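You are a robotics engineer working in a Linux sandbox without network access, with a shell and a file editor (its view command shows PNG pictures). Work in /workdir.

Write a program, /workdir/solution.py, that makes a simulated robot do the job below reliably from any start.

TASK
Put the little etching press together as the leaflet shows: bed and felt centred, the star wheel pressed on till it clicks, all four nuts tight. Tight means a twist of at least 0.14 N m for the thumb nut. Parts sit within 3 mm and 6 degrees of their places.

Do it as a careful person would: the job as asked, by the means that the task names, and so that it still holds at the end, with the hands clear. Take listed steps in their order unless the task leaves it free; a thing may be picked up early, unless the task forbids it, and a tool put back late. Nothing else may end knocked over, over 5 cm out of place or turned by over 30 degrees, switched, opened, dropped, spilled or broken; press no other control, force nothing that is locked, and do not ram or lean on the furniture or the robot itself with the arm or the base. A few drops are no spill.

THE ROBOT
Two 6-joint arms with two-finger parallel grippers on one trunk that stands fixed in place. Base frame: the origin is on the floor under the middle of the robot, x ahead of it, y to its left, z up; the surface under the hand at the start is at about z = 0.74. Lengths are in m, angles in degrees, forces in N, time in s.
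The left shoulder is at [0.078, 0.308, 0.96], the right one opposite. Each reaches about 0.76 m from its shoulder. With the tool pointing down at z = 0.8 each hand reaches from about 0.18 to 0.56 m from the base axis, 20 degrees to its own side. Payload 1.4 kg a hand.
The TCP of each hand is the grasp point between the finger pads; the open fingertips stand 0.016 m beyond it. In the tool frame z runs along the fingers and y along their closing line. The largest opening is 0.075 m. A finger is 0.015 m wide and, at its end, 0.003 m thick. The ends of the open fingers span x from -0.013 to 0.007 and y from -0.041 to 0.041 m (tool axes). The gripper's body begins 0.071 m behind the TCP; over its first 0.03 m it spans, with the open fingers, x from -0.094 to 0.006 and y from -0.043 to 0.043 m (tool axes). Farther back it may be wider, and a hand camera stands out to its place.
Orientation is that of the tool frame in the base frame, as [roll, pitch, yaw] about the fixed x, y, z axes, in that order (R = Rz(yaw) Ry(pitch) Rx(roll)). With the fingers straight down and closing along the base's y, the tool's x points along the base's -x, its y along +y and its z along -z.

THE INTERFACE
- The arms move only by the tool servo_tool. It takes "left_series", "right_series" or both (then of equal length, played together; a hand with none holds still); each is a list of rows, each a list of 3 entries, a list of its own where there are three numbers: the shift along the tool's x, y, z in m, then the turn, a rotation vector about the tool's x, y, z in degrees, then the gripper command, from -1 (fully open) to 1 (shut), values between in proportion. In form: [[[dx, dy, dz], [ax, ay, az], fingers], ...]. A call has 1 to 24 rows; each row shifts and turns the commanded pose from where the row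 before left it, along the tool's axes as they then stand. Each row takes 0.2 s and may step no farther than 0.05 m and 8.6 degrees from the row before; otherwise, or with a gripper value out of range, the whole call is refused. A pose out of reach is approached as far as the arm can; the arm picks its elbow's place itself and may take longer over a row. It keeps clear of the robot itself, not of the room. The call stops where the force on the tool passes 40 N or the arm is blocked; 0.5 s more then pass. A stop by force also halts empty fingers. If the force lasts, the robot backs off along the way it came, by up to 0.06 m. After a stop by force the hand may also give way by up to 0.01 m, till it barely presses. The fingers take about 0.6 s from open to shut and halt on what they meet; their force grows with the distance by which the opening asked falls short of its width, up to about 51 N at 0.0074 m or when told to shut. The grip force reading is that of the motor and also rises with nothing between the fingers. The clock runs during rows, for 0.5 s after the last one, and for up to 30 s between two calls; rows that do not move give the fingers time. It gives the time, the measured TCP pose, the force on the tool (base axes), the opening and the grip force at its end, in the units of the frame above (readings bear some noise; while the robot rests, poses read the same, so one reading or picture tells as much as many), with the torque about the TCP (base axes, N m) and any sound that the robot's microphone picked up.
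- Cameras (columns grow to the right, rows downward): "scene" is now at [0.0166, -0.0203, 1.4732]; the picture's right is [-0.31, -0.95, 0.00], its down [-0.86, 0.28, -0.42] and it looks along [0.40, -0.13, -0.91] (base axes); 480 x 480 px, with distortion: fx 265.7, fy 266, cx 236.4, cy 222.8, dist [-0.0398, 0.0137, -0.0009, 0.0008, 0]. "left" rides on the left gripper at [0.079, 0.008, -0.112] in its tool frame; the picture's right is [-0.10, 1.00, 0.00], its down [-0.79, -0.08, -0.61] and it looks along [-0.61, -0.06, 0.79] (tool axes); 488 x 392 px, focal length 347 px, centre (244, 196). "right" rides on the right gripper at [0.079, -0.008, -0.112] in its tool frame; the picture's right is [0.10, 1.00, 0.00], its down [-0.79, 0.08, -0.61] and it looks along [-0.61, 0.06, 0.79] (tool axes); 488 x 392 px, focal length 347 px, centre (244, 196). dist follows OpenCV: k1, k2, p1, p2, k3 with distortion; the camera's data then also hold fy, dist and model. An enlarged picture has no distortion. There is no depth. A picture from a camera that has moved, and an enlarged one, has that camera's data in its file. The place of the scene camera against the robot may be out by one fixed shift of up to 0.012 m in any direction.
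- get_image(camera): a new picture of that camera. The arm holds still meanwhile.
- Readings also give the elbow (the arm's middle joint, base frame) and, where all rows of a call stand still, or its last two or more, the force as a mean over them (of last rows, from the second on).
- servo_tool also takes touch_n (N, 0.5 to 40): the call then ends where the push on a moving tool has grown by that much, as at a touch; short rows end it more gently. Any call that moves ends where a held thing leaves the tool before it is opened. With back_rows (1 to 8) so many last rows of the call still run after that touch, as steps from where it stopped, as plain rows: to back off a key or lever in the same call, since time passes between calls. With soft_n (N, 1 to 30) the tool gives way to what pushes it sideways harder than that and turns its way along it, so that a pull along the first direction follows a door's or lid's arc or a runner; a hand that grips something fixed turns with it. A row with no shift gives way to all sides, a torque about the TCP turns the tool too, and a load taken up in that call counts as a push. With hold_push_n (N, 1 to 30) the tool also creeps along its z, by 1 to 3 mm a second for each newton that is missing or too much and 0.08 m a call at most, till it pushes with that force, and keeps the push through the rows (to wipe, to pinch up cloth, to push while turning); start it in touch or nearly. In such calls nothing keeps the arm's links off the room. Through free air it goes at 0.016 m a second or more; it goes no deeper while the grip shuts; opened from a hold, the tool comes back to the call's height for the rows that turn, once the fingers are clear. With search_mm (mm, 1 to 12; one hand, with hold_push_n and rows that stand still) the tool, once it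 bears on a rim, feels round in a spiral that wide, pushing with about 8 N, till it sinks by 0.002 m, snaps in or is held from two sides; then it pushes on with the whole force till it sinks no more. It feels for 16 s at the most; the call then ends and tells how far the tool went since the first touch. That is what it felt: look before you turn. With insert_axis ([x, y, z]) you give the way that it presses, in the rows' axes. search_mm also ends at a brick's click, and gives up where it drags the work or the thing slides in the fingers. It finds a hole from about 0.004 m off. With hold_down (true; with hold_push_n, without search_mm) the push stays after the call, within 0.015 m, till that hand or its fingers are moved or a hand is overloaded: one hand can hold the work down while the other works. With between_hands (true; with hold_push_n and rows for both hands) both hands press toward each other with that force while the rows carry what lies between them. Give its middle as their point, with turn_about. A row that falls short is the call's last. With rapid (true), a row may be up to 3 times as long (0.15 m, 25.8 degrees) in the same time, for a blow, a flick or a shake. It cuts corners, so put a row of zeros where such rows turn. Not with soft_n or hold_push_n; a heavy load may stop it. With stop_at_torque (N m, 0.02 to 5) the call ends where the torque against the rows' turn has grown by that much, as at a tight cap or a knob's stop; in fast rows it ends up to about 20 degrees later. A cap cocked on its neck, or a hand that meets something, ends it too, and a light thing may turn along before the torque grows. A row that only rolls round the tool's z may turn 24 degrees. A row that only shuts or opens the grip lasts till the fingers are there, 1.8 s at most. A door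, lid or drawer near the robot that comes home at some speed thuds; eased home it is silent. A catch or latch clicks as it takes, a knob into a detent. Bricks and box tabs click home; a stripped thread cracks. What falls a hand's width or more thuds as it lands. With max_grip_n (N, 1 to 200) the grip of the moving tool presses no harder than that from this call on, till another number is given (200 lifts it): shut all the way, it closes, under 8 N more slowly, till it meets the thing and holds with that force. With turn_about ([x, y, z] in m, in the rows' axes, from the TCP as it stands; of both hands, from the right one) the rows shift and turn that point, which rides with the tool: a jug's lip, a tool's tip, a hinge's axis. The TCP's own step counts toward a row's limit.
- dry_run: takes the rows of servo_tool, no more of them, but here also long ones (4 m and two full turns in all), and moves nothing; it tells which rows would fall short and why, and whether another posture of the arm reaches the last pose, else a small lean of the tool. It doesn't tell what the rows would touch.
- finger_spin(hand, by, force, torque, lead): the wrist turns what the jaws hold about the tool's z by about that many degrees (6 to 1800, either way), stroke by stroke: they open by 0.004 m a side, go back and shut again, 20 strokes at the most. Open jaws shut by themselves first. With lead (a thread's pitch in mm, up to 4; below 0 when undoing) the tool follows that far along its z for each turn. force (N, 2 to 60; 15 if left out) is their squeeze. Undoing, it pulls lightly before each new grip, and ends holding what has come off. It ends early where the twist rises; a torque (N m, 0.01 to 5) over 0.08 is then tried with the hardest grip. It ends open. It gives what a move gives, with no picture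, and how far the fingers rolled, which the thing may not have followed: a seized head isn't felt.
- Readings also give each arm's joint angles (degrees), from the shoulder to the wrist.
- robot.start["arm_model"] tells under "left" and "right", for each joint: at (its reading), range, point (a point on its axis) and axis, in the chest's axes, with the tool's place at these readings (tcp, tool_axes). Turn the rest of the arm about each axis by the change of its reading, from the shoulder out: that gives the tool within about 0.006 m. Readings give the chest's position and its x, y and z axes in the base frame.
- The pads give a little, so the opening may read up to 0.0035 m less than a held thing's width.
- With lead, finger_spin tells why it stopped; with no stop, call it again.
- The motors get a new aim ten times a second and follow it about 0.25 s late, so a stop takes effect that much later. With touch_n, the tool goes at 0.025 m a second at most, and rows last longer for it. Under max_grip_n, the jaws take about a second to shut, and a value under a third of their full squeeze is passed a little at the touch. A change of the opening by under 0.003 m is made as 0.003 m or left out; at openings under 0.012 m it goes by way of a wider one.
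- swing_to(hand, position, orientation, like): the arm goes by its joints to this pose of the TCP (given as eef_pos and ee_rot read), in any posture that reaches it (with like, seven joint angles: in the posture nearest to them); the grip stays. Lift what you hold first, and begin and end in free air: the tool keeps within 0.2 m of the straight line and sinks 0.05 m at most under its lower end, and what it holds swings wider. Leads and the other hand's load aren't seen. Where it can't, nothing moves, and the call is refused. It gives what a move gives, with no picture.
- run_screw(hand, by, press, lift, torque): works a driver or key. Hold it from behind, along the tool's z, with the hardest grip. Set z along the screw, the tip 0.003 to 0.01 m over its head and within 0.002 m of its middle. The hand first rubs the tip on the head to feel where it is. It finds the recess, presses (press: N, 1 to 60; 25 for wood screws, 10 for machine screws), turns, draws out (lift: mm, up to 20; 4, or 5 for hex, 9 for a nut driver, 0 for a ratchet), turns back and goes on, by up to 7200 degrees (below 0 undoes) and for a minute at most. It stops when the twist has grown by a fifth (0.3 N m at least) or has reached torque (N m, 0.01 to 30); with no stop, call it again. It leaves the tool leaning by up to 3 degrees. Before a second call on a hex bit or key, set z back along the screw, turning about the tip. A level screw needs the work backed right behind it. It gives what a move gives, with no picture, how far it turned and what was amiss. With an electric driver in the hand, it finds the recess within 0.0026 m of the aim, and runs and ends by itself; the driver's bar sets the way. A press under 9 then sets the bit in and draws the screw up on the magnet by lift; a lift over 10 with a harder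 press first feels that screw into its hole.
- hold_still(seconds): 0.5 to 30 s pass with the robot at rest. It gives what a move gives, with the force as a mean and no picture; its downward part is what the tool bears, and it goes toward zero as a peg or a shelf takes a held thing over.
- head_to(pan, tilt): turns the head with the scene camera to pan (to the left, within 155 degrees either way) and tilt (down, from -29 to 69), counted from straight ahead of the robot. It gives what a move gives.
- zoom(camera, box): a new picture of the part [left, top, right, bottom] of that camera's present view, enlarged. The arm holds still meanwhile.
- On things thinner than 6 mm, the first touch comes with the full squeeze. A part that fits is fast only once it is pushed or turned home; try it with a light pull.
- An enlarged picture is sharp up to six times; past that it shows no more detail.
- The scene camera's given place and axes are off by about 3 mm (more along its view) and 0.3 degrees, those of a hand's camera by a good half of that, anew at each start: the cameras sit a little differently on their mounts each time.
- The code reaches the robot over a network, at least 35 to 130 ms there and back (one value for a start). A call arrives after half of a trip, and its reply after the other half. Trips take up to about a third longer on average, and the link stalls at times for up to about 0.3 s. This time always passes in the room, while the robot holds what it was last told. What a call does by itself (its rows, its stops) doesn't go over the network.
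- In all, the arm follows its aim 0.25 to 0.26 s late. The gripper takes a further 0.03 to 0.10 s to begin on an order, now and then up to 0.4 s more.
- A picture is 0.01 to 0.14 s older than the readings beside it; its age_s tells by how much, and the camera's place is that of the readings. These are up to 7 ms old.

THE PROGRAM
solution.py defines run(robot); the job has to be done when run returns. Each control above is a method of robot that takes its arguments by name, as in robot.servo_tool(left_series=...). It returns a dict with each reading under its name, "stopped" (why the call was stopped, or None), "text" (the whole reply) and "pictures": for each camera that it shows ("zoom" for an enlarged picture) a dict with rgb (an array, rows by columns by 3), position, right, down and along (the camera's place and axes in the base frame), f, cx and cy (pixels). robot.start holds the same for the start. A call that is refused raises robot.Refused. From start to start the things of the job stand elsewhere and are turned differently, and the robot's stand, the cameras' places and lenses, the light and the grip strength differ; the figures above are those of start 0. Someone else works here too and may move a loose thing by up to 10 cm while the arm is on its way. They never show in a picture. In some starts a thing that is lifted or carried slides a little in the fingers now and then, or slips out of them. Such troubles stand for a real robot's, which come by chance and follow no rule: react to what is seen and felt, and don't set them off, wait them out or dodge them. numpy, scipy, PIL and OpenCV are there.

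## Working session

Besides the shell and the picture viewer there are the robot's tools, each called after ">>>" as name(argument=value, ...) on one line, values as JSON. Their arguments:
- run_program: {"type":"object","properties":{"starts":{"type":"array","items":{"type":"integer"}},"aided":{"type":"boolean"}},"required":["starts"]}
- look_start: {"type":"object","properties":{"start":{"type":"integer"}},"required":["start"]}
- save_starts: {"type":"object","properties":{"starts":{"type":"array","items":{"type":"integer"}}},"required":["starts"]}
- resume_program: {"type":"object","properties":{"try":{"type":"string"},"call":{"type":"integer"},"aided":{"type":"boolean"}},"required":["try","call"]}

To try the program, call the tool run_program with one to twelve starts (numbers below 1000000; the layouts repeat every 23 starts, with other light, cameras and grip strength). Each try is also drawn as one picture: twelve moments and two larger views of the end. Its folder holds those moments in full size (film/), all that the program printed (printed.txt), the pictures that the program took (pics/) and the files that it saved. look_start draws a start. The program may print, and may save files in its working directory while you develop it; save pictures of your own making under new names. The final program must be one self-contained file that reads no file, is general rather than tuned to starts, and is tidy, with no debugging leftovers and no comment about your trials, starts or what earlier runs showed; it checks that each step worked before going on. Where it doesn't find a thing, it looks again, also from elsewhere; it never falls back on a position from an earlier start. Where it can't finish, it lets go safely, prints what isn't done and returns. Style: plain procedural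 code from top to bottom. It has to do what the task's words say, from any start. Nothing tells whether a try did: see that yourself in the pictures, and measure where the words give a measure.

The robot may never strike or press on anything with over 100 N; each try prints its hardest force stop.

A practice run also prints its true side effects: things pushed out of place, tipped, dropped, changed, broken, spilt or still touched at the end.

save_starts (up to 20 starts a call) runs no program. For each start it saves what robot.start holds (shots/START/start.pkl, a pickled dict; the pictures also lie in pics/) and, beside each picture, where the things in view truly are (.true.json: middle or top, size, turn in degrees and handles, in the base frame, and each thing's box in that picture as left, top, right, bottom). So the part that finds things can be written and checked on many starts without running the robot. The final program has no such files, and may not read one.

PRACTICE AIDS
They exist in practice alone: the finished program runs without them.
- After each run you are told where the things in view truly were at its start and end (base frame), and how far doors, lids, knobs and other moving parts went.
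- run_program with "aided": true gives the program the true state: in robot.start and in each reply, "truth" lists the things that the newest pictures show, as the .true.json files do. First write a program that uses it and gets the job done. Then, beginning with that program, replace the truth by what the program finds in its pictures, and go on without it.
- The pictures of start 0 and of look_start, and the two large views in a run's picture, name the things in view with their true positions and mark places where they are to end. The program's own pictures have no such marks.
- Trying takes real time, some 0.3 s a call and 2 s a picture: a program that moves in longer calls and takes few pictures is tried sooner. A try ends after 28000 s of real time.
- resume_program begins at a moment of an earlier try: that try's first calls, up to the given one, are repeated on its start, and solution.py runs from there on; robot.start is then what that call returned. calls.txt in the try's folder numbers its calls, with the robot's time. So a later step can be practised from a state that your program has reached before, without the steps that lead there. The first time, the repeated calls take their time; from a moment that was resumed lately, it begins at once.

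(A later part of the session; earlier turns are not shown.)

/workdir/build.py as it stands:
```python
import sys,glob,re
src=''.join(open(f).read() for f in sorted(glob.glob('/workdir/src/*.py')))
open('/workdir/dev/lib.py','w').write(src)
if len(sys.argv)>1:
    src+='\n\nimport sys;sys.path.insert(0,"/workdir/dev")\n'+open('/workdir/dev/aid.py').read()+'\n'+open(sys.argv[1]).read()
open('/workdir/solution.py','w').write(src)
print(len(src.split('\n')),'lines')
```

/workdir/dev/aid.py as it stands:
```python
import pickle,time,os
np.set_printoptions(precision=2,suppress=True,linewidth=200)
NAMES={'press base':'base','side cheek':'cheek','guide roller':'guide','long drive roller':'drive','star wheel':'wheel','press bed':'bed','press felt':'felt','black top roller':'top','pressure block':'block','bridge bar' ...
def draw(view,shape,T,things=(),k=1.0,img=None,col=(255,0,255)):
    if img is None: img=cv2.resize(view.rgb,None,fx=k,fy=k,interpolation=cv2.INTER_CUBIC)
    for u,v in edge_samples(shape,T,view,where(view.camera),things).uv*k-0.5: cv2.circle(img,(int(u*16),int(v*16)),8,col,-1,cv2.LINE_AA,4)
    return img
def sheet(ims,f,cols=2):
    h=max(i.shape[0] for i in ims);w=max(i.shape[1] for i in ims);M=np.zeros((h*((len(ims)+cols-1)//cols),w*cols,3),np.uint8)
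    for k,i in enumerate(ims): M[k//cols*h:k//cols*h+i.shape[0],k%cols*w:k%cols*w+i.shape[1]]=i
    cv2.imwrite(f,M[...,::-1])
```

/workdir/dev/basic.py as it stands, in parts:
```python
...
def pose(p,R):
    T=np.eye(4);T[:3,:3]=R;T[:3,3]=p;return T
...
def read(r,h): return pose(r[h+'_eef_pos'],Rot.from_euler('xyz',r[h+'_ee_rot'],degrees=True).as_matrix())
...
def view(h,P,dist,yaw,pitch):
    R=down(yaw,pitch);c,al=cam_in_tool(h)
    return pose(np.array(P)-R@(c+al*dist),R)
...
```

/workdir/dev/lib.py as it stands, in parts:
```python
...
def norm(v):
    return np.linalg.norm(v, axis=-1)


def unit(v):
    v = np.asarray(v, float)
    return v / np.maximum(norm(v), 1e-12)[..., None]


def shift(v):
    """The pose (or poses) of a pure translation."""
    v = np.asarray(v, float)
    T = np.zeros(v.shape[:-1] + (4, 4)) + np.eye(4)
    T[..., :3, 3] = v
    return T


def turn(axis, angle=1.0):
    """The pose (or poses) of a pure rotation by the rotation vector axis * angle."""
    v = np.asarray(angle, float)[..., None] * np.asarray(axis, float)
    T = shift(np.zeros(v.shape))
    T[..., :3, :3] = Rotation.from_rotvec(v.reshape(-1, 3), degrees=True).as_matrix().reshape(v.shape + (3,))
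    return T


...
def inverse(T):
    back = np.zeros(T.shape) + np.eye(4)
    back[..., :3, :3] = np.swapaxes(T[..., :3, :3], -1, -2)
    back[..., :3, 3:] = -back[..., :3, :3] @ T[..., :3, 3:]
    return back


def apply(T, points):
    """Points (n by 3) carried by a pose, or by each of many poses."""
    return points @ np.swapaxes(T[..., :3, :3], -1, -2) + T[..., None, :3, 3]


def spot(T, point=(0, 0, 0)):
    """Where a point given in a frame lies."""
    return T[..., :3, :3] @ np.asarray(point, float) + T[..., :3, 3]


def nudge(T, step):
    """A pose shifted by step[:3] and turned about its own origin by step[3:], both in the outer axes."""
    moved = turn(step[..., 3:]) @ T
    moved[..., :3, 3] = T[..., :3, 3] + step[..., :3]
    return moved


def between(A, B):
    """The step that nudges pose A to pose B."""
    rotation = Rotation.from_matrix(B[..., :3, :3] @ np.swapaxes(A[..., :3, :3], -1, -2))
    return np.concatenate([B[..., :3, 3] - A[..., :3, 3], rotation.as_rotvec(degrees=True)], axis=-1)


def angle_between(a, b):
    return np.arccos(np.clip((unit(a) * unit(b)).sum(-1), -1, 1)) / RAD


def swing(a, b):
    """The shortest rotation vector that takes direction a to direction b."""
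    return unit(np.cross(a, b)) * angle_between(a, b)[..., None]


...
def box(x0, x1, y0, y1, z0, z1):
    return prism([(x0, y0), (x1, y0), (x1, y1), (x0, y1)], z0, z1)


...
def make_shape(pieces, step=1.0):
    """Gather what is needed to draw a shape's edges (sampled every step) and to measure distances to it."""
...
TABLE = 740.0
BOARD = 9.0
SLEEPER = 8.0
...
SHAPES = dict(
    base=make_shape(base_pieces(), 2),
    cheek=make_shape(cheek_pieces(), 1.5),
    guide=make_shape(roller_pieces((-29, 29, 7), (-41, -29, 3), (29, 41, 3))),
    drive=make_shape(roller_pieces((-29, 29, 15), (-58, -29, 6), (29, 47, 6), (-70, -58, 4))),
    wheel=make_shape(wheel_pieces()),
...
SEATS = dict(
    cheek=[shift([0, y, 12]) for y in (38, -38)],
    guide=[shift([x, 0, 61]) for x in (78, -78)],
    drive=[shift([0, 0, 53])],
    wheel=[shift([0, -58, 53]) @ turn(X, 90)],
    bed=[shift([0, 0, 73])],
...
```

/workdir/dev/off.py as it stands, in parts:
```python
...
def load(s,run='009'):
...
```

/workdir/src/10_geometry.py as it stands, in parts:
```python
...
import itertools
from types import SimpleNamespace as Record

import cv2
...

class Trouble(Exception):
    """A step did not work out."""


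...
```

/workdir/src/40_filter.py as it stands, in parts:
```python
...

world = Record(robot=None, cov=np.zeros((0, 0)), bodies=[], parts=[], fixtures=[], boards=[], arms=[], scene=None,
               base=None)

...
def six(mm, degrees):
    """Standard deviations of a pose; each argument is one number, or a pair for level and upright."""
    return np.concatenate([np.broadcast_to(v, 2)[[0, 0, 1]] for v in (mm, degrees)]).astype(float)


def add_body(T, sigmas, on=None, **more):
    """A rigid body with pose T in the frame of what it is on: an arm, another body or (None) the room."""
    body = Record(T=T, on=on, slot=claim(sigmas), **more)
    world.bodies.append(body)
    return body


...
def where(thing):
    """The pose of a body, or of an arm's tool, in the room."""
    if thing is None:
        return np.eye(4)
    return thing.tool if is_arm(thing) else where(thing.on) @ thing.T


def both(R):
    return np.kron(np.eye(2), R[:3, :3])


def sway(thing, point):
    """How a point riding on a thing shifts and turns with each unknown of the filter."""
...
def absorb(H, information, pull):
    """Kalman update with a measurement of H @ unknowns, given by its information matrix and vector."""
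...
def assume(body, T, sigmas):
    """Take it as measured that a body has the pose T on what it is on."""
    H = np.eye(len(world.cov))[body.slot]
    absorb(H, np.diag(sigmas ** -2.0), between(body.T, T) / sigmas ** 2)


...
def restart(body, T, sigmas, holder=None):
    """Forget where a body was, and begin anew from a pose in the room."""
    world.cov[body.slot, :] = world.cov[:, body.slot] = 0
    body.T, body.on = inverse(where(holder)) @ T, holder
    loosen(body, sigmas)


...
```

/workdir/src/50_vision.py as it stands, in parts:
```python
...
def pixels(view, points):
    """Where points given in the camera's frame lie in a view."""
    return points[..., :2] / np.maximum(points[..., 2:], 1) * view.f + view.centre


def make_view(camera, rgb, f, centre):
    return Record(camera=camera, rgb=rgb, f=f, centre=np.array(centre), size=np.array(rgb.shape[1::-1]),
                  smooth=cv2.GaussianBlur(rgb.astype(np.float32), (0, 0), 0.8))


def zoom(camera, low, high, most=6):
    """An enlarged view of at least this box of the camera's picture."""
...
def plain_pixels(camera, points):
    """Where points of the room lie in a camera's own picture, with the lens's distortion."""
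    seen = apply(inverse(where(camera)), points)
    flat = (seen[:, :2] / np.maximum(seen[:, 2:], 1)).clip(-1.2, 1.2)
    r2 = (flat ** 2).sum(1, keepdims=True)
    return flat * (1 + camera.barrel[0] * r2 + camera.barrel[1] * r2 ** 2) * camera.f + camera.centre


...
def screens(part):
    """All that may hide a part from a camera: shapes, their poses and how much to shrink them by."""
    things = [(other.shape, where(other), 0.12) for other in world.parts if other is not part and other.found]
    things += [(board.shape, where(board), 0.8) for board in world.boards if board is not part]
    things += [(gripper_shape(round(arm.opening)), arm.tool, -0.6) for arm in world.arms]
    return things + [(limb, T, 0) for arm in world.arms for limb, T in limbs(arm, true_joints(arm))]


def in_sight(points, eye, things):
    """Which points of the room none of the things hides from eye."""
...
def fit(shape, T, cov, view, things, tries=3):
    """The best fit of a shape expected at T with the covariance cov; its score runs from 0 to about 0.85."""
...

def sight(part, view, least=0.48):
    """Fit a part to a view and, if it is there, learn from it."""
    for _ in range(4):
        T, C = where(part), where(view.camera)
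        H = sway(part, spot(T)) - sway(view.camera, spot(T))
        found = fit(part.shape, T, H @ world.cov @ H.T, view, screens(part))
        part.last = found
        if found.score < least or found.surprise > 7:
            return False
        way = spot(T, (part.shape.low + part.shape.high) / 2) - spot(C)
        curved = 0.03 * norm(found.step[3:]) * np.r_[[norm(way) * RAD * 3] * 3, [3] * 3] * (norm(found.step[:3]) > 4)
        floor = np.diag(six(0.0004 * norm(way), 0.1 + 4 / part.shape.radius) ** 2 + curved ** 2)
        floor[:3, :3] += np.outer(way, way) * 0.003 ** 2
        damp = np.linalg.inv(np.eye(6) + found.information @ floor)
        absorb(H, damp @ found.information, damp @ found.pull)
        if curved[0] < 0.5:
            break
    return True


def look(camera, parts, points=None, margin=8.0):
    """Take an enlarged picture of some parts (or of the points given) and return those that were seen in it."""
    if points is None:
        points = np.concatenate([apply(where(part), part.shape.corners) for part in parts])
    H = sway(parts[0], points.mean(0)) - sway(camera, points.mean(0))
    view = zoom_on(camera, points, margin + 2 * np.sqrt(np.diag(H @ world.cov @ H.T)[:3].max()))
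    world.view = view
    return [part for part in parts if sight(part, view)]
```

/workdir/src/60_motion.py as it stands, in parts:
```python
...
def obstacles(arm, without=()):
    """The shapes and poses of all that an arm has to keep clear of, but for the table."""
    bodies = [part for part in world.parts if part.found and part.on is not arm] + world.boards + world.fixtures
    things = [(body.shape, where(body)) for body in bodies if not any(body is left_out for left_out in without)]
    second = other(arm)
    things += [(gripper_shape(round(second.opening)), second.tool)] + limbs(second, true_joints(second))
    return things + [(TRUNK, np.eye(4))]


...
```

View /tmp/a.png

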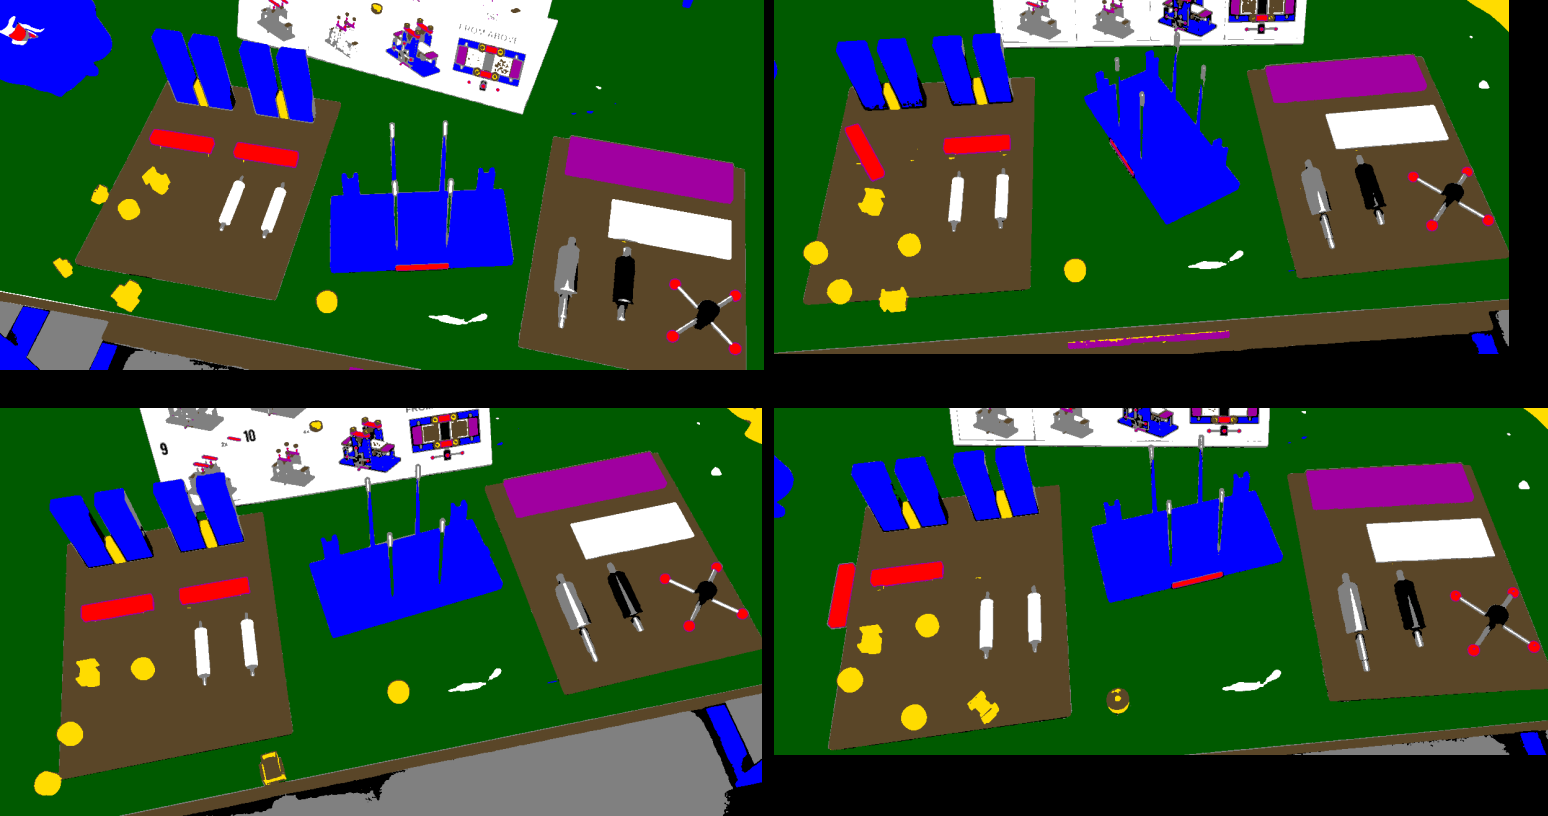

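```bash
cd /workdir && python3 - <<'E'
import re
s=open('src/50_vision.py').read()
a=s.index('def sight(');b=s.index('def look(')
s=s[:a]+'''def relative_sway(thing, camera, point):
    return sway(thing, point) - sway(camera, point)


def learn(part, view, found):
    """Update the filter with a fit; say whether the change was small enough to be taken at its word."""
    T, C = where(part), where(view.camera)
    way = spot(T, (part.shape.low + part.shape.high) / 2) - spot(C)
    rough = 0.1 * max(norm(found.step[3:]), norm(found.step[:3]) / 5) * (view.camera.on is not None)
    rough *= rough > 0.2
    floor = np.diag(six(0.0004 * norm(way) + 4 * rough, 0.1 + 4 / part.shape.radius + rough) ** 2)
    floor[:3, :3] += np.outer(way, way) * 0.003 ** 2
    damp = np.linalg.inv(np.eye(6) + found.information @ floor)
    absorb(relative_sway(part, view.camera, spot(T)), damp @ found.information, damp @ found.pull)
    return not rough


def try_fit(part, view, extra=np.zeros(6)):
    """Fit a part where it is expected, with extra standard deviations allowed for its pose."""
    T = where(part)
    H = relative_sway(part, view.camera, spot(T))
    R = both(where(part.on))
    return fit(part.shape, T, H @ world.cov @ H.T + R @ np.diag(extra ** 2) @ R.T, view, screens(part))


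def sight(part, view, least=0.5):
    """Fit a part to a view and, if it is there, learn from it."""
    for _ in range(3):
        found = part.last = try_fit(part, view)
        if found.score < least or found.surprise > 6:
            return False
        if learn(part, view, found):
            break
    return True


'''+s[b:]
s=s.replace("H = sway(parts[0], points.mean(0)) - sway(camera, points.mean(0))","H = relative_sway(parts[0], camera, points.mean(0))")
open('src/50_vision.py','w').write(s)
s=open('src/40_filter.py').read()
s=s.replace("scene=None,\n               base=None)","scene=None,\n               base=None, table=None)")
open('src/40_filter.py','w').write(s)
E
cat > src/55_find.py <<'E'


# ---------------------------------------------------------------- finding things

# Colours as the logarithms of red over green and of blue over green, with the table's colour as the anchor.
TINTS = dict(green=[(-0.14, -0.14), (-0.14, -0.25)], wood=[(0.15, -0.25), (0.22, -0.33)],
             blue=[(-0.25, 0.3), (-0.15, 0.2)], red=[(1.1, -0.15), (0.85, -0.1)], brown=[(0.47, -0.22)],
             brass=[(0.26, -0.62), (0.4, -0.9), (0.05, -0.55)], grey=[(0, 0.03), (0.03, -0.04)])
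TINT_NAMES = list(TINTS) + ['white', 'black']
LOOKS = dict(base='blue', cheek='blue brass', bed='brown', felt='white', wheel='black grey white red',
             drive='grey white', top='black grey', guide='white grey', bridge='red', block='brass', nut='brass')

# The ways that a part may lie: a turn about x, then about y.
RESTS = dict(base=[(0, 0)], cheek=[(0, 0), (90, 0), (0, 90), (180, 0)], bed=[(0, 0), (90, 0)], felt=[(0, 0)],
             wheel=[(0, 0)], drive=[(0, 0)], top=[(0, 0), (90, 0)], guide=[(0, 0)], bridge=[(0, 0), (90, 0)],
             block=[(0, 0), (180, 0), (90, 0), (0, 90)], nut=[(0, 0), (90, 15)])


def rests(kind):
    return [turn(X, a) @ turn(Y, b) for a, b in RESTS[kind]]


def tints(view):
    """The name (as an index) of each pixel's colour."""
    light = np.log(view.smooth + 4)
    colour = np.stack([light[..., 0] - light[..., 1], light[..., 2] - light[..., 1], light.mean(2)], -1)
    greenish = (colour[..., 0] < -0.07) & (colour[..., 1] < -0.04)
    if greenish.mean() > 0.03:
        colour -= np.median(colour[greenish], axis=0) - [-0.14, -0.14, 0]
    else:
        colour[..., 2] -= np.median(colour[..., 2])
    index = np.argmin([np.min([(colour[..., 0] - a) ** 2 + (colour[..., 1] - b) ** 2 for a, b in samples], axis=0)
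                       for samples in TINTS.values()], axis=0)
    name = TINT_NAMES.index
    index[(index == name('grey')) & (colour[..., 2] > 0.2)] = name('white')
    index[(index == name('grey')) & (colour[..., 2] < -0.5)] = name('black')
    index[(index == name('wood')) & (view.smooth[..., 1] > 228)] = name('brass')
    return index


def tinted(view, names):
    if not hasattr(view, 'tints'):
        view.tints = tints(view)
    return np.isin(view.tints, [TINT_NAMES.index(name) for name in names.split()]).astype(np.uint8)


def on_plane(view, uv, height):
    """The points at a height that pixels show."""
    C = where(view.camera)
    rays = np.c_[(np.atleast_2d(uv) - view.centre) / view.f, np.ones(len(np.atleast_2d(uv)))] @ C[:3, :3].T
    return spot(C) + rays * (height - C[2, 3]) / np.minimum(rays[:, 2:], -0.05)


def ground(points):
    """The height of the table or board under each point."""
    height = np.full(points.shape[:-1], TABLE)
    for board in world.boards:
        local = apply(inverse(where(board)), points)
        height[(np.abs(local[..., :2]) < board.shape.high[:2]).all(-1)] = TABLE + BOARD
    return height


def inside_table(points):
    """How far points are inside the table's rim."""
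    return -(points[..., :2] @ world.table[:, :2].T + world.table[:, 2]).max(-1)


def grounded(shape, T):
    """The pose T let down (or lifted) until the shape touches the table or a board."""
    points = apply(T, shape.probes)
    return shift(-(points[..., 2] - ground(points)).min(-1)[..., None] * Z) @ T


def silhouette(solids, T, view, low=(0, 0), size=None, scale=1.0):
    """The mask of convex solids at T in a view, or in a scaled cut of it."""
    mask = np.zeros((view.size if size is None else size)[::-1], np.uint8)
    M = inverse(where(view.camera)) @ T
    for corners in solids:
        uv = ((pixels(view, apply(M, corners)) - low) * scale - 0.5).clip(-4000, 8000)
        cv2.fillConvexPoly(mask, cv2.convexHull((uv * 8).astype(np.int32)), 1, shift=3)
    return mask


def blobs(mask, least):
    """The boxes (corner, size) and areas of the mask's patches of at least so many pixels."""
    count, labels, stats, _ = cv2.connectedComponentsWithStats(mask)
    return [(stats[i, :2], stats[i, 2:4], labels == i) for i in range(1, count) if stats[i, 4] >= least]


def guesses(kind, view, mask, corner, size):
    """The poses in which a part's outline best matches the mask within a box, best first."""
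    shape = SHAPES[kind]
    middle = (shape.low + shape.high) / 2
    leans = [turn(X, a) for a in (30, 55)] if kind in ('nut', 'block') else []
    turns = [turn(Z, yaw) @ rest for rest in rests(kind) + leans for yaw in range(0, 360, 10)]
    turns = np.array([R for i, R in enumerate(turns) if kind != 'nut' or i < 3 or i >= 36 and i % 2 == 0])
    poses = turns @ shift(-middle)
    for _ in range(2):
        places = on_plane(view, np.tile(corner + size / 2, (len(poses), 1)),
                          np.maximum(spot(poses, middle)[:, 2:], TABLE))
        poses = grounded(shape, shift(places) @ turns @ shift(-middle))
    uv = pixels(view, apply(inverse(where(view.camera)) @ poses, shape.corners))
    half = np.abs(uv - corner - size / 2).max() + 6
    scale = min(1.0, 30 / half)
    reach = np.maximum(size - 0.7 * (uv.max(1) - uv.min(1)).min(0), 12) / 2
    low, span = corner + size / 2 - half, np.full(2, int(2 * half * scale))
    pad = np.ceil(reach * scale).astype(int)
    M = np.c_[np.eye(2) * scale, pad - low * scale]
    blurred = cv2.blur(mask.astype(np.float32), (int(1 / scale),) * 2)
    cut = cv2.warpAffine(blurred, M, tuple((span + 2 * pad).tolist()))
    rated = []
    for T in poses:
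        inside = silhouette(shape.solids, T, view, low, span, scale).astype(np.float32)
        band = cv2.dilate(inside, np.ones((5, 5))) - inside
        match = cv2.matchTemplate(cut, inside / (inside.sum() + 1) - 0.8 * band / (band.sum() + 1), cv2.TM_CCORR)
        _, rating, _, at = cv2.minMaxLoc(match)
        there = on_plane(view, corner + size / 2 + (at - pad) / scale, spot(T, middle)[2])[0]
        rated.append((rating, grounded(shape, shift(there - spot(T, middle)) @ T)))
    rated.sort(key=lambda pair: -pair[0])
    chosen = []
    for rating, T in rated:
        if rating > max(0.3, rated[0][0] - 0.2) and not any(alike(kind, T, B, 5, 14) for B in chosen):
            chosen.append(T)
    return chosen


def twins(kind, A, B):
    """The poses that look the same as A; round parts are spun to come as near as they can to B."""
    if kind in ('guide', 'top', 'drive', 'nut'):
        axis, flip = (Z, X) if kind == 'nut' else (Y, Z)
        flips = np.array([A] if kind == 'drive' else [A, A @ turn(flip, 180)])
        spins = flips[:, None] @ turn(axis, np.arange(0, 360, 30 if kind == 'nut' else 2))
        fits = (spins[..., :3, :3] * B[:3, :3]).sum((-1, -2))
        return spins[np.arange(len(flips)), fits.argmax(1)]
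    turns = turn(Z, [0, 90, 180, 270] if kind == 'wheel' else [0, 180])
    if kind in ('bed', 'felt', 'bridge'):
        turns = np.concatenate([turns, turns @ turn(X, 180)])
    return A @ turns


def nearest_twin(kind, A, B):
    options = twins(kind, A, B)
    return options[(options[:, :3, :3] * B[:3, :3]).sum((1, 2)).argmax()]


def alike(kind, A, B, mm, degrees):
    miss = between(nearest_twin(kind, A, B), B)
    return norm(miss[:3]) < mm and norm(miss[3:]) < degrees


def colour_share(kind, T, view, things):
    """How much of the visible outline of a part at T has the part's colours."""
    shape = SHAPES[kind]
    uv = pixels(view, apply(inverse(where(view.camera)) @ T, shape.corners))
    low, high = uv.min(0).clip(0, view.size - 1).astype(int), uv.max(0).clip(1, view.size).astype(int)
    size = np.maximum(high - low, 1)
    inside = silhouette(shape.solids, T, view, low, size)
    eye = spot(where(view.camera))
    for thing, B, _ in things:
        if not in_sight(apply(T, shape.probes), eye, [(thing, B, 1.0)]).all():
            inside &= 1 - silhouette(thing.solids, B, view, low, size)
    mask = tinted(view, LOOKS[kind])[low[1]:low[1] + size[1], low[0]:low[0] + size[0]]
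    return (mask & inside).sum() / (inside.sum() + 1)


def lying(kind, T):
    """The nearest pose in which a part lies flat, and how many degrees that is away."""
    if kind in ('guide', 'top', 'drive') and abs(T[2, 1]) < 0.7:
        ups = [T[:3, :3].T @ unit(Z - T[:3, 1] * T[2, 1])]
    else:
        ups = [A[:3, :3].T @ Z for rest in rests(kind) for A in twins(kind, rest, T)]
    tilt = min((swing(T[:3, :3] @ up, Z) for up in ups), key=norm)
    return grounded(SHAPES[kind], nudge(T, np.r_[0, 0, 0, tilt])), norm(tilt)


def identify(part, view, mask, corner, size):
    """The best fit of a part to a patch of its colours."""
    best = Record(quality=0.0)
    things = screens(part)
    raised_by = SLEEPER / 2 * (part.kind in ('bed', 'felt', 'bridge'))
    for T in guesses(part.kind, view, mask, corner, size)[:6 if part.shape.radius < 45 else 3]:
        H = sway(view.camera, spot(T))
        for flat in (True, False) if lying(part.kind, T)[1] < 1 else (False,):
            sigmas = six((2, 1 + raised_by), (0.5, 5)) if flat else six((2, 3), (12, 6))
            start = shift(raised_by * Z) @ T
            cov = H @ world.cov @ H.T
            way = unit(spot(T) - spot(where(view.camera)))
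            depth = np.r_[way, 0, 0, 0]
            found = fit(part.shape, start, np.outer(depth, depth) * (depth @ cov @ depth) + np.diag(sigmas ** 2),
                        view, things, 2)
            if found.score:
                share = colour_share(part.kind, found.T, view, things)
                found.quality, found.flat = (found.score + 0.03 * flat) * min(1, share / 0.85) ** 0.5, flat
                best = max(best, found, key=lambda f: f.quality)
    return best


def register(part, view, found):
    """Take a part to lie where it was found."""
    eye, T = spot(where(view.camera)), found.T
    raised_by = SLEEPER / 2 * (part.kind in ('bed', 'felt', 'bridge'))
    for _ in range(2):
        resting = lying(part.kind, T)[0] if found.flat else grounded(part.shape, T)
        way = spot(T) - eye
        T = shift(way * (resting[2, 3] + raised_by - T[2, 3]) / way[2]) @ T
    restart(part, T, six(2, 1.5))
    part.found = True
    again = try_fit(part, view)
    restart(part, T, six((30, 0.3 + raised_by if found.flat else 3), 10))
    if again.score:
        learn(part, view, again)
    if found.flat:
        assume(part, lying(part.kind, part.T)[0], six(1e3, (0.3, 1e3)))


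def unexplained(view, names):
    """The pixels of these colours on the table that no known thing accounts for."""
    mask = tinted(view, names)
    for body in world.parts + world.fixtures:
        if body.found and (apply(inverse(where(view.camera)) @ where(body), body.shape.corners)[:, 2] > 10).all():
            solids = body.shape.solids if body in world.parts else [body.shape.corners[body.shape.corners[:, 2] < TABLE + 1]]
            mask &= 1 - cv2.dilate(silhouette(solids, where(body), view), np.ones((3, 3), np.uint8))
    return mask


def search(view, parts, least=0.55):
    """Find as many as possible of these parts in a view."""
    for colours in dict.fromkeys(LOOKS[kind] for kind in LOOKS):
        wanted = [part for part in parts if not part.found and LOOKS[part.kind] == colours]
        for _ in range(3):
            wanted = [part for part in wanted if not part.found]
            if not wanted:
                break
            mask = unexplained(view, colours)
            patches = cv2.morphologyEx(cv2.morphologyEx(mask, cv2.MORPH_CLOSE, np.ones((3, 3), np.uint8)),
                                       cv2.MORPH_OPEN, np.ones((3, 3), np.uint8))
            finds = []
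            for corner, size, patch in blobs(patches, 60):
                place = on_plane(view, corner + size / 2, TABLE + 10)[0]
                per_mm = view.f / norm(place - spot(where(view.camera)))
                for part in {part.kind: part for part in wanted}.values():
                    extent = np.sort(part.shape.high - part.shape.low)
                    big_enough = patch.sum() > (0.08 if part.kind == 'wheel' else 0.2) * extent[1:].prod() * per_mm ** 2
                    if big_enough and size.max() < (extent[2] * 3 + 60) * per_mm and inside_table(place) > -12:
                        finds.append((part.kind, identify(part, view, mask, corner, size)))
            fresh = 0
            for kind, found in sorted(finds, key=lambda pair: -pair[1].quality):
                free = [part for part in wanted if part.kind == kind and not part.found]
                if free and found.quality > least and not any(
                        part.found and norm(spot(where(part)) - spot(found.T)) < 13 for part in wanted):
                    register(free[0], view, found)
                    free[0].quality = found.quality
                    fresh += 1
            if not fresh:
                break


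def mosaic(tiles, f=1200):
    """One view made of enlarged views from the same place, matched in brightness."""
    spans = np.array([[-tile.centre * f / tile.f, (tile.size - tile.centre) * f / tile.f] for tile in tiles])
    low = np.floor(spans[:, 0].min(0))
    rgb = np.zeros((*np.ceil(spans[:, 1].max(0) - low).astype(int)[::-1], 3), np.uint8)
    for tile, (a, b) in zip(tiles, spans - low):
        i, j = np.ceil(a + 2).astype(int), np.floor(b - 2).astype(int)
        M = np.c_[np.eye(2) * f / tile.f, a - i + 0.5 * f / tile.f - 0.5]
        new = cv2.warpAffine(tile.rgb, M, tuple((j - i).tolist()), flags=cv2.INTER_CUBIC).astype(np.float32)
        old = rgb[i[1]:j[1], i[0]:j[0]]
        shared = (old.min(2) > 20) & (old.max(2) < 240) & (new.max(2) < 240)
        gain = np.median(old[shared] / np.maximum(new[shared], 1)) if shared.sum() > 200 else 1
        old[:] = (new * gain).clip(0, 255)
    return make_view(tiles[0].camera, rgb, f, -low)


def panorama(points):
    """A sharp view from the head of all the area that the points span."""
    camera = world.scene
    uv = plain_pixels(camera, points).clip(0, camera.size - 1)
    cells = np.unique(((uv - uv.min(0)) // 88).astype(int), axis=0) * 88 + uv.min(0)
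    cells = cells[np.argsort(norm(cells + 44 - uv.mean(0)))]
    return mosaic([zoom(camera, corner - 4, corner + 92) for corner in cells])


def hull_on_plane(view, patch, height):
    contour = max(cv2.findContours(patch.astype(np.uint8), cv2.RETR_EXTERNAL, cv2.CHAIN_APPROX_NONE)[0], key=len)
    corners = cv2.approxPolyDP(cv2.convexHull(contour), 1.5, True)[:, 0] + 0.5
    return on_plane(view, corners, height)[:, :2]


def map_table(view):
    """Find the table's rim and the boards on it."""
    green = cv2.morphologyEx(tinted(view, 'green'), cv2.MORPH_OPEN, np.ones((7, 7), np.uint8))
    top = max((patch for _, _, patch in blobs(green, 1)), key=np.sum)
    world.table = ConvexHull(hull_on_plane(view, top, TABLE)).equations
    wood = cv2.morphologyEx(tinted(view, 'wood'), cv2.MORPH_OPEN, np.ones((7, 7), np.uint8))
    for corner, size, patch in blobs(wood, 20000):
        centre, sides, yaw = cv2.minAreaRect(hull_on_plane(view, patch, TABLE + BOARD).astype(np.float32))
        if inside_table(np.array(centre)) > min(sides) / 2 > 40:
            a, b = np.array(sides) / 2
            shape = make_shape([box(-a, a, -b, b, 0, BOARD)], 3)
            board = add_body(shift([*centre, TABLE]) @ turn(Z, yaw), six(0.01, 0.01), shape=shape, found=True)
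            world.boards.append(board)
E
cat > dev/det.py <<'E'
from off import *
from col import truth_pose
import sys
from col2m import *
E
cat > dev/det.py <<'E'
from off import *
from col import truth_pose
import sys,lib
ims=[]
for s in map(int,sys.argv[1:]):
    tiles,truth,wide=load(s);v=lib.mosaic([make_view(world.scene,t['rgb'],t['f'],(t['cx'],t['cy'])) for t in tiles])
    t0=time.time();map_table(v)
    print(s,[(spot(b.T),b.shape.high*2) for b in world.boards],time.time()-t0)
    for kind in LOOKS:
        for _ in SEATS.get(kind,[0]): world.parts.append(add_body(np.eye(4),six(1,1),kind=kind,shape=SHAPES[kind],found=False,quality=0))
    search(v,world.parts);print(' time',time.time()-t0, between(world.scene.given,world.scene.T))
    img=v.rgb.copy();o=[]
    for p in world.parts:
        if not p.found: o.append(p.kind+' MISSING');continue
        c=spot(p.T,(p.shape.low+p.shape.high)/2);tt=min([t for t in truth if NAMES[t['name']]==p.kind],key=lambda t:norm(np.array(t['centre'])*1000-c))
        d=c-np.array(tt['centre'])*1000;tilt=angle_between(p.T[:3,2],Z)
        o.append(f"{p.kind} {p.quality:.2f} "+(f"{d.round()} t{tilt:.0f}/{tt['tilt']}" if norm(d)<25 else '?'))
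        draw(v,p.shape,p.T,img=img)
    print('  ',' | '.join(o))
    uv=pixels(v,apply(inverse(where(v.camera)),np.array([spot(p.T) for p in world.parts if p.found])));a=(uv.min(0)-110).clip(0).astype(int);b=(uv.max(0)+90).astype(int)
    ims.append(img[a[1]:b[1],a[0]:b[0]])
sheet(ims,'/tmp/a.png',1)
E
python3 build.py && cd dev && python3 det.py 3 16
```

```text
1265 lines
3 [(array([533.43, 368.55, 740.  ]), array([303.69, 242.54,  18.  ])), (array([ 528.36, -148.4 ,  740.  ]), array([239.34, 302.49,  18.  ]))] 0.6746418476104736Traceback (most recent call last):
  File "/workdir/dev/det.py", line 11, in <module>
    search(v,world.parts);print(' time',time.time()-t0, between(world.scene.given,world.scene.T))
    ~~~~~~^^^^^^^^^^^^^^^
  File "/workdir/dev/lib.py", line 982, in search
    mask = unexplained(view, colours)
  File "/workdir/dev/lib.py", line 969, in unexplained
    solids = body.shape.solids if body in world.parts else [body.shape.corners[body.shape.corners[:, 2] < TABLE + 1]]
                                  ^^^^^^^^^^^^^^^^^^^
ValueError: The truth value of an array with more than one element is ambiguous. Use a.any() or a.all()
```

```bash
cd /workdir && python3 - <<'E'
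s=open('src/10_geometry.py').read()
s=s.replace("from types import SimpleNamespace as Record\n","")
s=s.replace('''class Trouble(Exception):''','''class Record:
    """Just some named values."""

    def __init__(self, **values):
        self.__dict__.update(values)


class Trouble(Exception):''')
open('src/10_geometry.py','w').write(s)
s=open('src/60_motion.py').read()
s=s.replace("if not any(body is left_out for left_out in without)]","if body not in without]")
open('src/60_motion.py','w').write(s)
E
wc -l src/*; python3 build.py && cd dev && python3 det.py 3 16
```

```text
  213 src/10_geometry.py
  101 src/20_parts.py
   63 src/30_arm.py
  166 src/40_filter.py
  211 src/50_vision.py
  301 src/55_find.py
  215 src/60_motion.py
 1270 total
1271 lines
3 [(array([533.43, 368.55, 740.  ]), array([303.69, 242.54,  18.  ])), (array([ 528.36, -148.4 ,  740.  ]), array([239.34, 302.49,  18.  ]))] 0.9291324615478516
 time 24.334717273712158 [-0.94  0.26  3.4  -0.21 -0.15  0.02]
   base 0.79 [1. 3. 1.] t0/0 | cheek 0.87 [-1.  5. -0.] t0/0 | cheek 0.86 [-0.  4.  0.] t0/0 | bed 0.87 [ 3.  2. -1.] t1/0 | felt 0.80 [ 4.  1. -2.] t0/0 | wheel MISSING | drive 0.67 [ 3.  1. -4.] t9/90 | top MISSING | guide 0.80 [-0.  4. -2.] t8/90 | guide 0.58 ? | bridge 0.87 [ 1.  5. -3.] t1/0 | bridge 0.86 [ 1.  6. -3.] t0/0 | block 0.79 [-3.  2.  0.] t90/90 | block 0.68 [0. 6. 4.] t163/0 | nut 0.73 ? | nut 0.72 [-8. -1. 11.] t43/0 | nut 0.66 [-4.  2. -0.] t90/90 | nut 0.65 [-10.  -5.   9.] t57/47
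16 [(array([ 575.52, -250.44,  740.  ]), array([237.58, 300.37,  18.  ])), (array([574.15, 270.57, 740.  ]), array([300.51, 239.49,  18.  ]))] 0.6629235744476318
 time 26.895045518875122 [ 0.46  0.86  8.   -0.32  0.18  0.01]
   base 0.79 [-8.  4.  1.] t0/0 | cheek 0.88 [-12.   5.  -0.] t1/0 | cheek 0.87 [-12.   5.  -0.] t0/0 | bed 0.88 [-8.  4. -3.] t0/0 | felt 0.86 [-5.  2. -5.] t0/0 | wheel 0.77 [-9.  3. -0.] t0/0 | drive MISSING | top 0.62 ? | guide 0.78 [-12.   6.  -2.] t16/90 | guide MISSING | bridge 0.88 [-9.  6. -5.] t0/0 | bridge 0.76 ? | block 0.72 [-9.  6.  4.] t166/0 | block 0.60 [-5. 14. -4.] t90/0 | nut 0.85 [-12.   6.   2.] t33/20 | nut 0.80 ? | nut 0.75 [-12.   5.   0.] t0/0 | nut 0.72 [-15.   4.   1.] t34/90
```

```bash
cd /workdir/dev && cat > det2.py <<'E'
from off import *
from col import truth_pose
import sys,lib
s=int(sys.argv[1]);tiles,truth,wide=load(s);v=lib.mosaic([make_view(world.scene,t['rgb'],t['f'],(t['cx'],t['cy'])) for t in tiles])
map_table(v)
for kind in LOOKS:
    for _ in SEATS.get(kind,[0]): world.parts.append(add_body(np.eye(4),six(1,1),kind=kind,shape=SHAPES[kind],found=False,quality=0))
orig=lib.identify;ims=[]
def ident(part,view,mask,corner,size):
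    t=time.time();G=guesses(part.kind,view,mask,corner,size);t1=time.time();b=orig(part,view,mask,corner,size)
    if part.kind in sys.argv[2:]:
        print(part.kind,corner,size,len(G),round(b.quality,2),b.quality and (round(b.score,2),b.flat),round(t1-t,2),round(time.time()-t1,2))
        c=(corner+size/2).astype(int);h=int(max(size)*.5+14);row=[]
        for T in G[:2]+([b.T] if b.quality else []):
            sub=make_view(view.camera,cv2.resize(view.rgb[c[1]-h:c[1]+h,c[0]-h:c[0]+h],(130,130),interpolation=cv2.INTER_CUBIC),view.f*65/h,(view.centre-c+h)*65/h)
            row.append(draw(sub,part.shape,T))
        if row: ims.append(np.hstack(row))
    return b
lib.identify=ident
search(v,world.parts)
sheet(ims,'/tmp/a.png',3)
E
python3 det2.py 3 wheel drive top guide block nut
```

```text
wheel [332 171] [72 47] 5 0.34 (np.float64(0.43), True) 0.06 0.67
wheel [575 354] [103  38] 1 0.0 0.0 0.05 0.26
wheel [711 375] [102  39] 1 0.0 0.0 0.05 0.29
wheel [686 429] [42 89] 0 0.0 0.0 0.05 0.05
wheel [754 439] [40 91] 0 0.0 0.0 0.05 0.05
wheel [1227  527] [ 40 147] 6 0.37 (np.float64(0.42), True) 0.06 0.54
wheel [1321  543] [ 36 119] 4 0.32 (np.float64(0.4), False) 0.04 0.47
wheel [1409  596] [119 120] 1 0.0 0.0 0.04 0.16
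drive [686 429] [42 89] 5 0.31 (np.float64(0.46), False) 0.03 0.37
drive [754 439] [40 91] 6 0.29 (np.float64(0.45), False) 0.03 0.4
drive [1227  527] [ 40 147] 4 0.67 (np.float64(0.75), False) 0.03 0.38
top [1584   84] [21 64] 0 0.0 0.0 0.06 0.06
top [748 156] [61 55] 12 0.51 (np.float64(0.55), True) 0.11 0.42
top [1321  543] [ 36 118] 5 0.0 0.0 0.07 0.37
top [1424  623] [90 60] 3 0.25 (np.float64(0.35), True) 0.06 0.3
guide [409 100] [31 10] 0 0.0 0.0 0.03 0.03
guide [332 171] [26 32] 0 0.0 0.0 0.03 0.03
guide [352 181] [52 37] 2 0.36 (np.float64(0.47), True) 0.03 0.15
guide [1109  229] [25 33] 3 0.58 (np.float64(0.66), False) 0.03 0.29
guide [686 429] [42 89] 1 0.0 0.0 0.03 0.11
guide [754 439] [40 91] 1 0.8 (np.float64(0.8), False) 0.03 0.14
guide [1026  653] [61 16] 0 0.0 0.0 0.03 0.03
nut [934 152] [14 13] 0 0.0 0.0 0.03 0.04
block [562 414] [45 45] 10 0.68 (np.float64(0.68), False) 0.15 0.49
nut [562 414] [45 45] 46 0.54 (np.float64(0.55), False) 0.16 0.37
block [480 443] [29 31] 97 0.48 (np.float64(0.58), False) 0.75 1.0
nut [480 443] [29 31] 44 0.65 (np.float64(0.66), False) 0.15 0.39
block [523 466] [36 34] 84 0.49 (np.float64(0.5), False) 0.65 0.94
nut [523 466] [36 34] 37 0.72 (np.float64(0.72), False) 0.11 0.33
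block [419 561] [31 32] 39 0.46 (np.float64(0.54), False) 0.23 0.49
nut [419 561] [31 32] 5 0.66 (np.float64(0.66), True) 0.04 0.26
block [512 598] [50 50] 28 0.79 (np.float64(0.76), True) 0.19 0.61
nut [512 598] [50 50] 46 0.54 (np.float64(0.54), False) 0.16 0.4
block [843 614] [34 36] 81 0.53 (np.float64(0.55), False) 0.59 0.88
nut [843 614] [34 36] 39 0.73 (np.float64(0.73), False) 0.12 0.28
```

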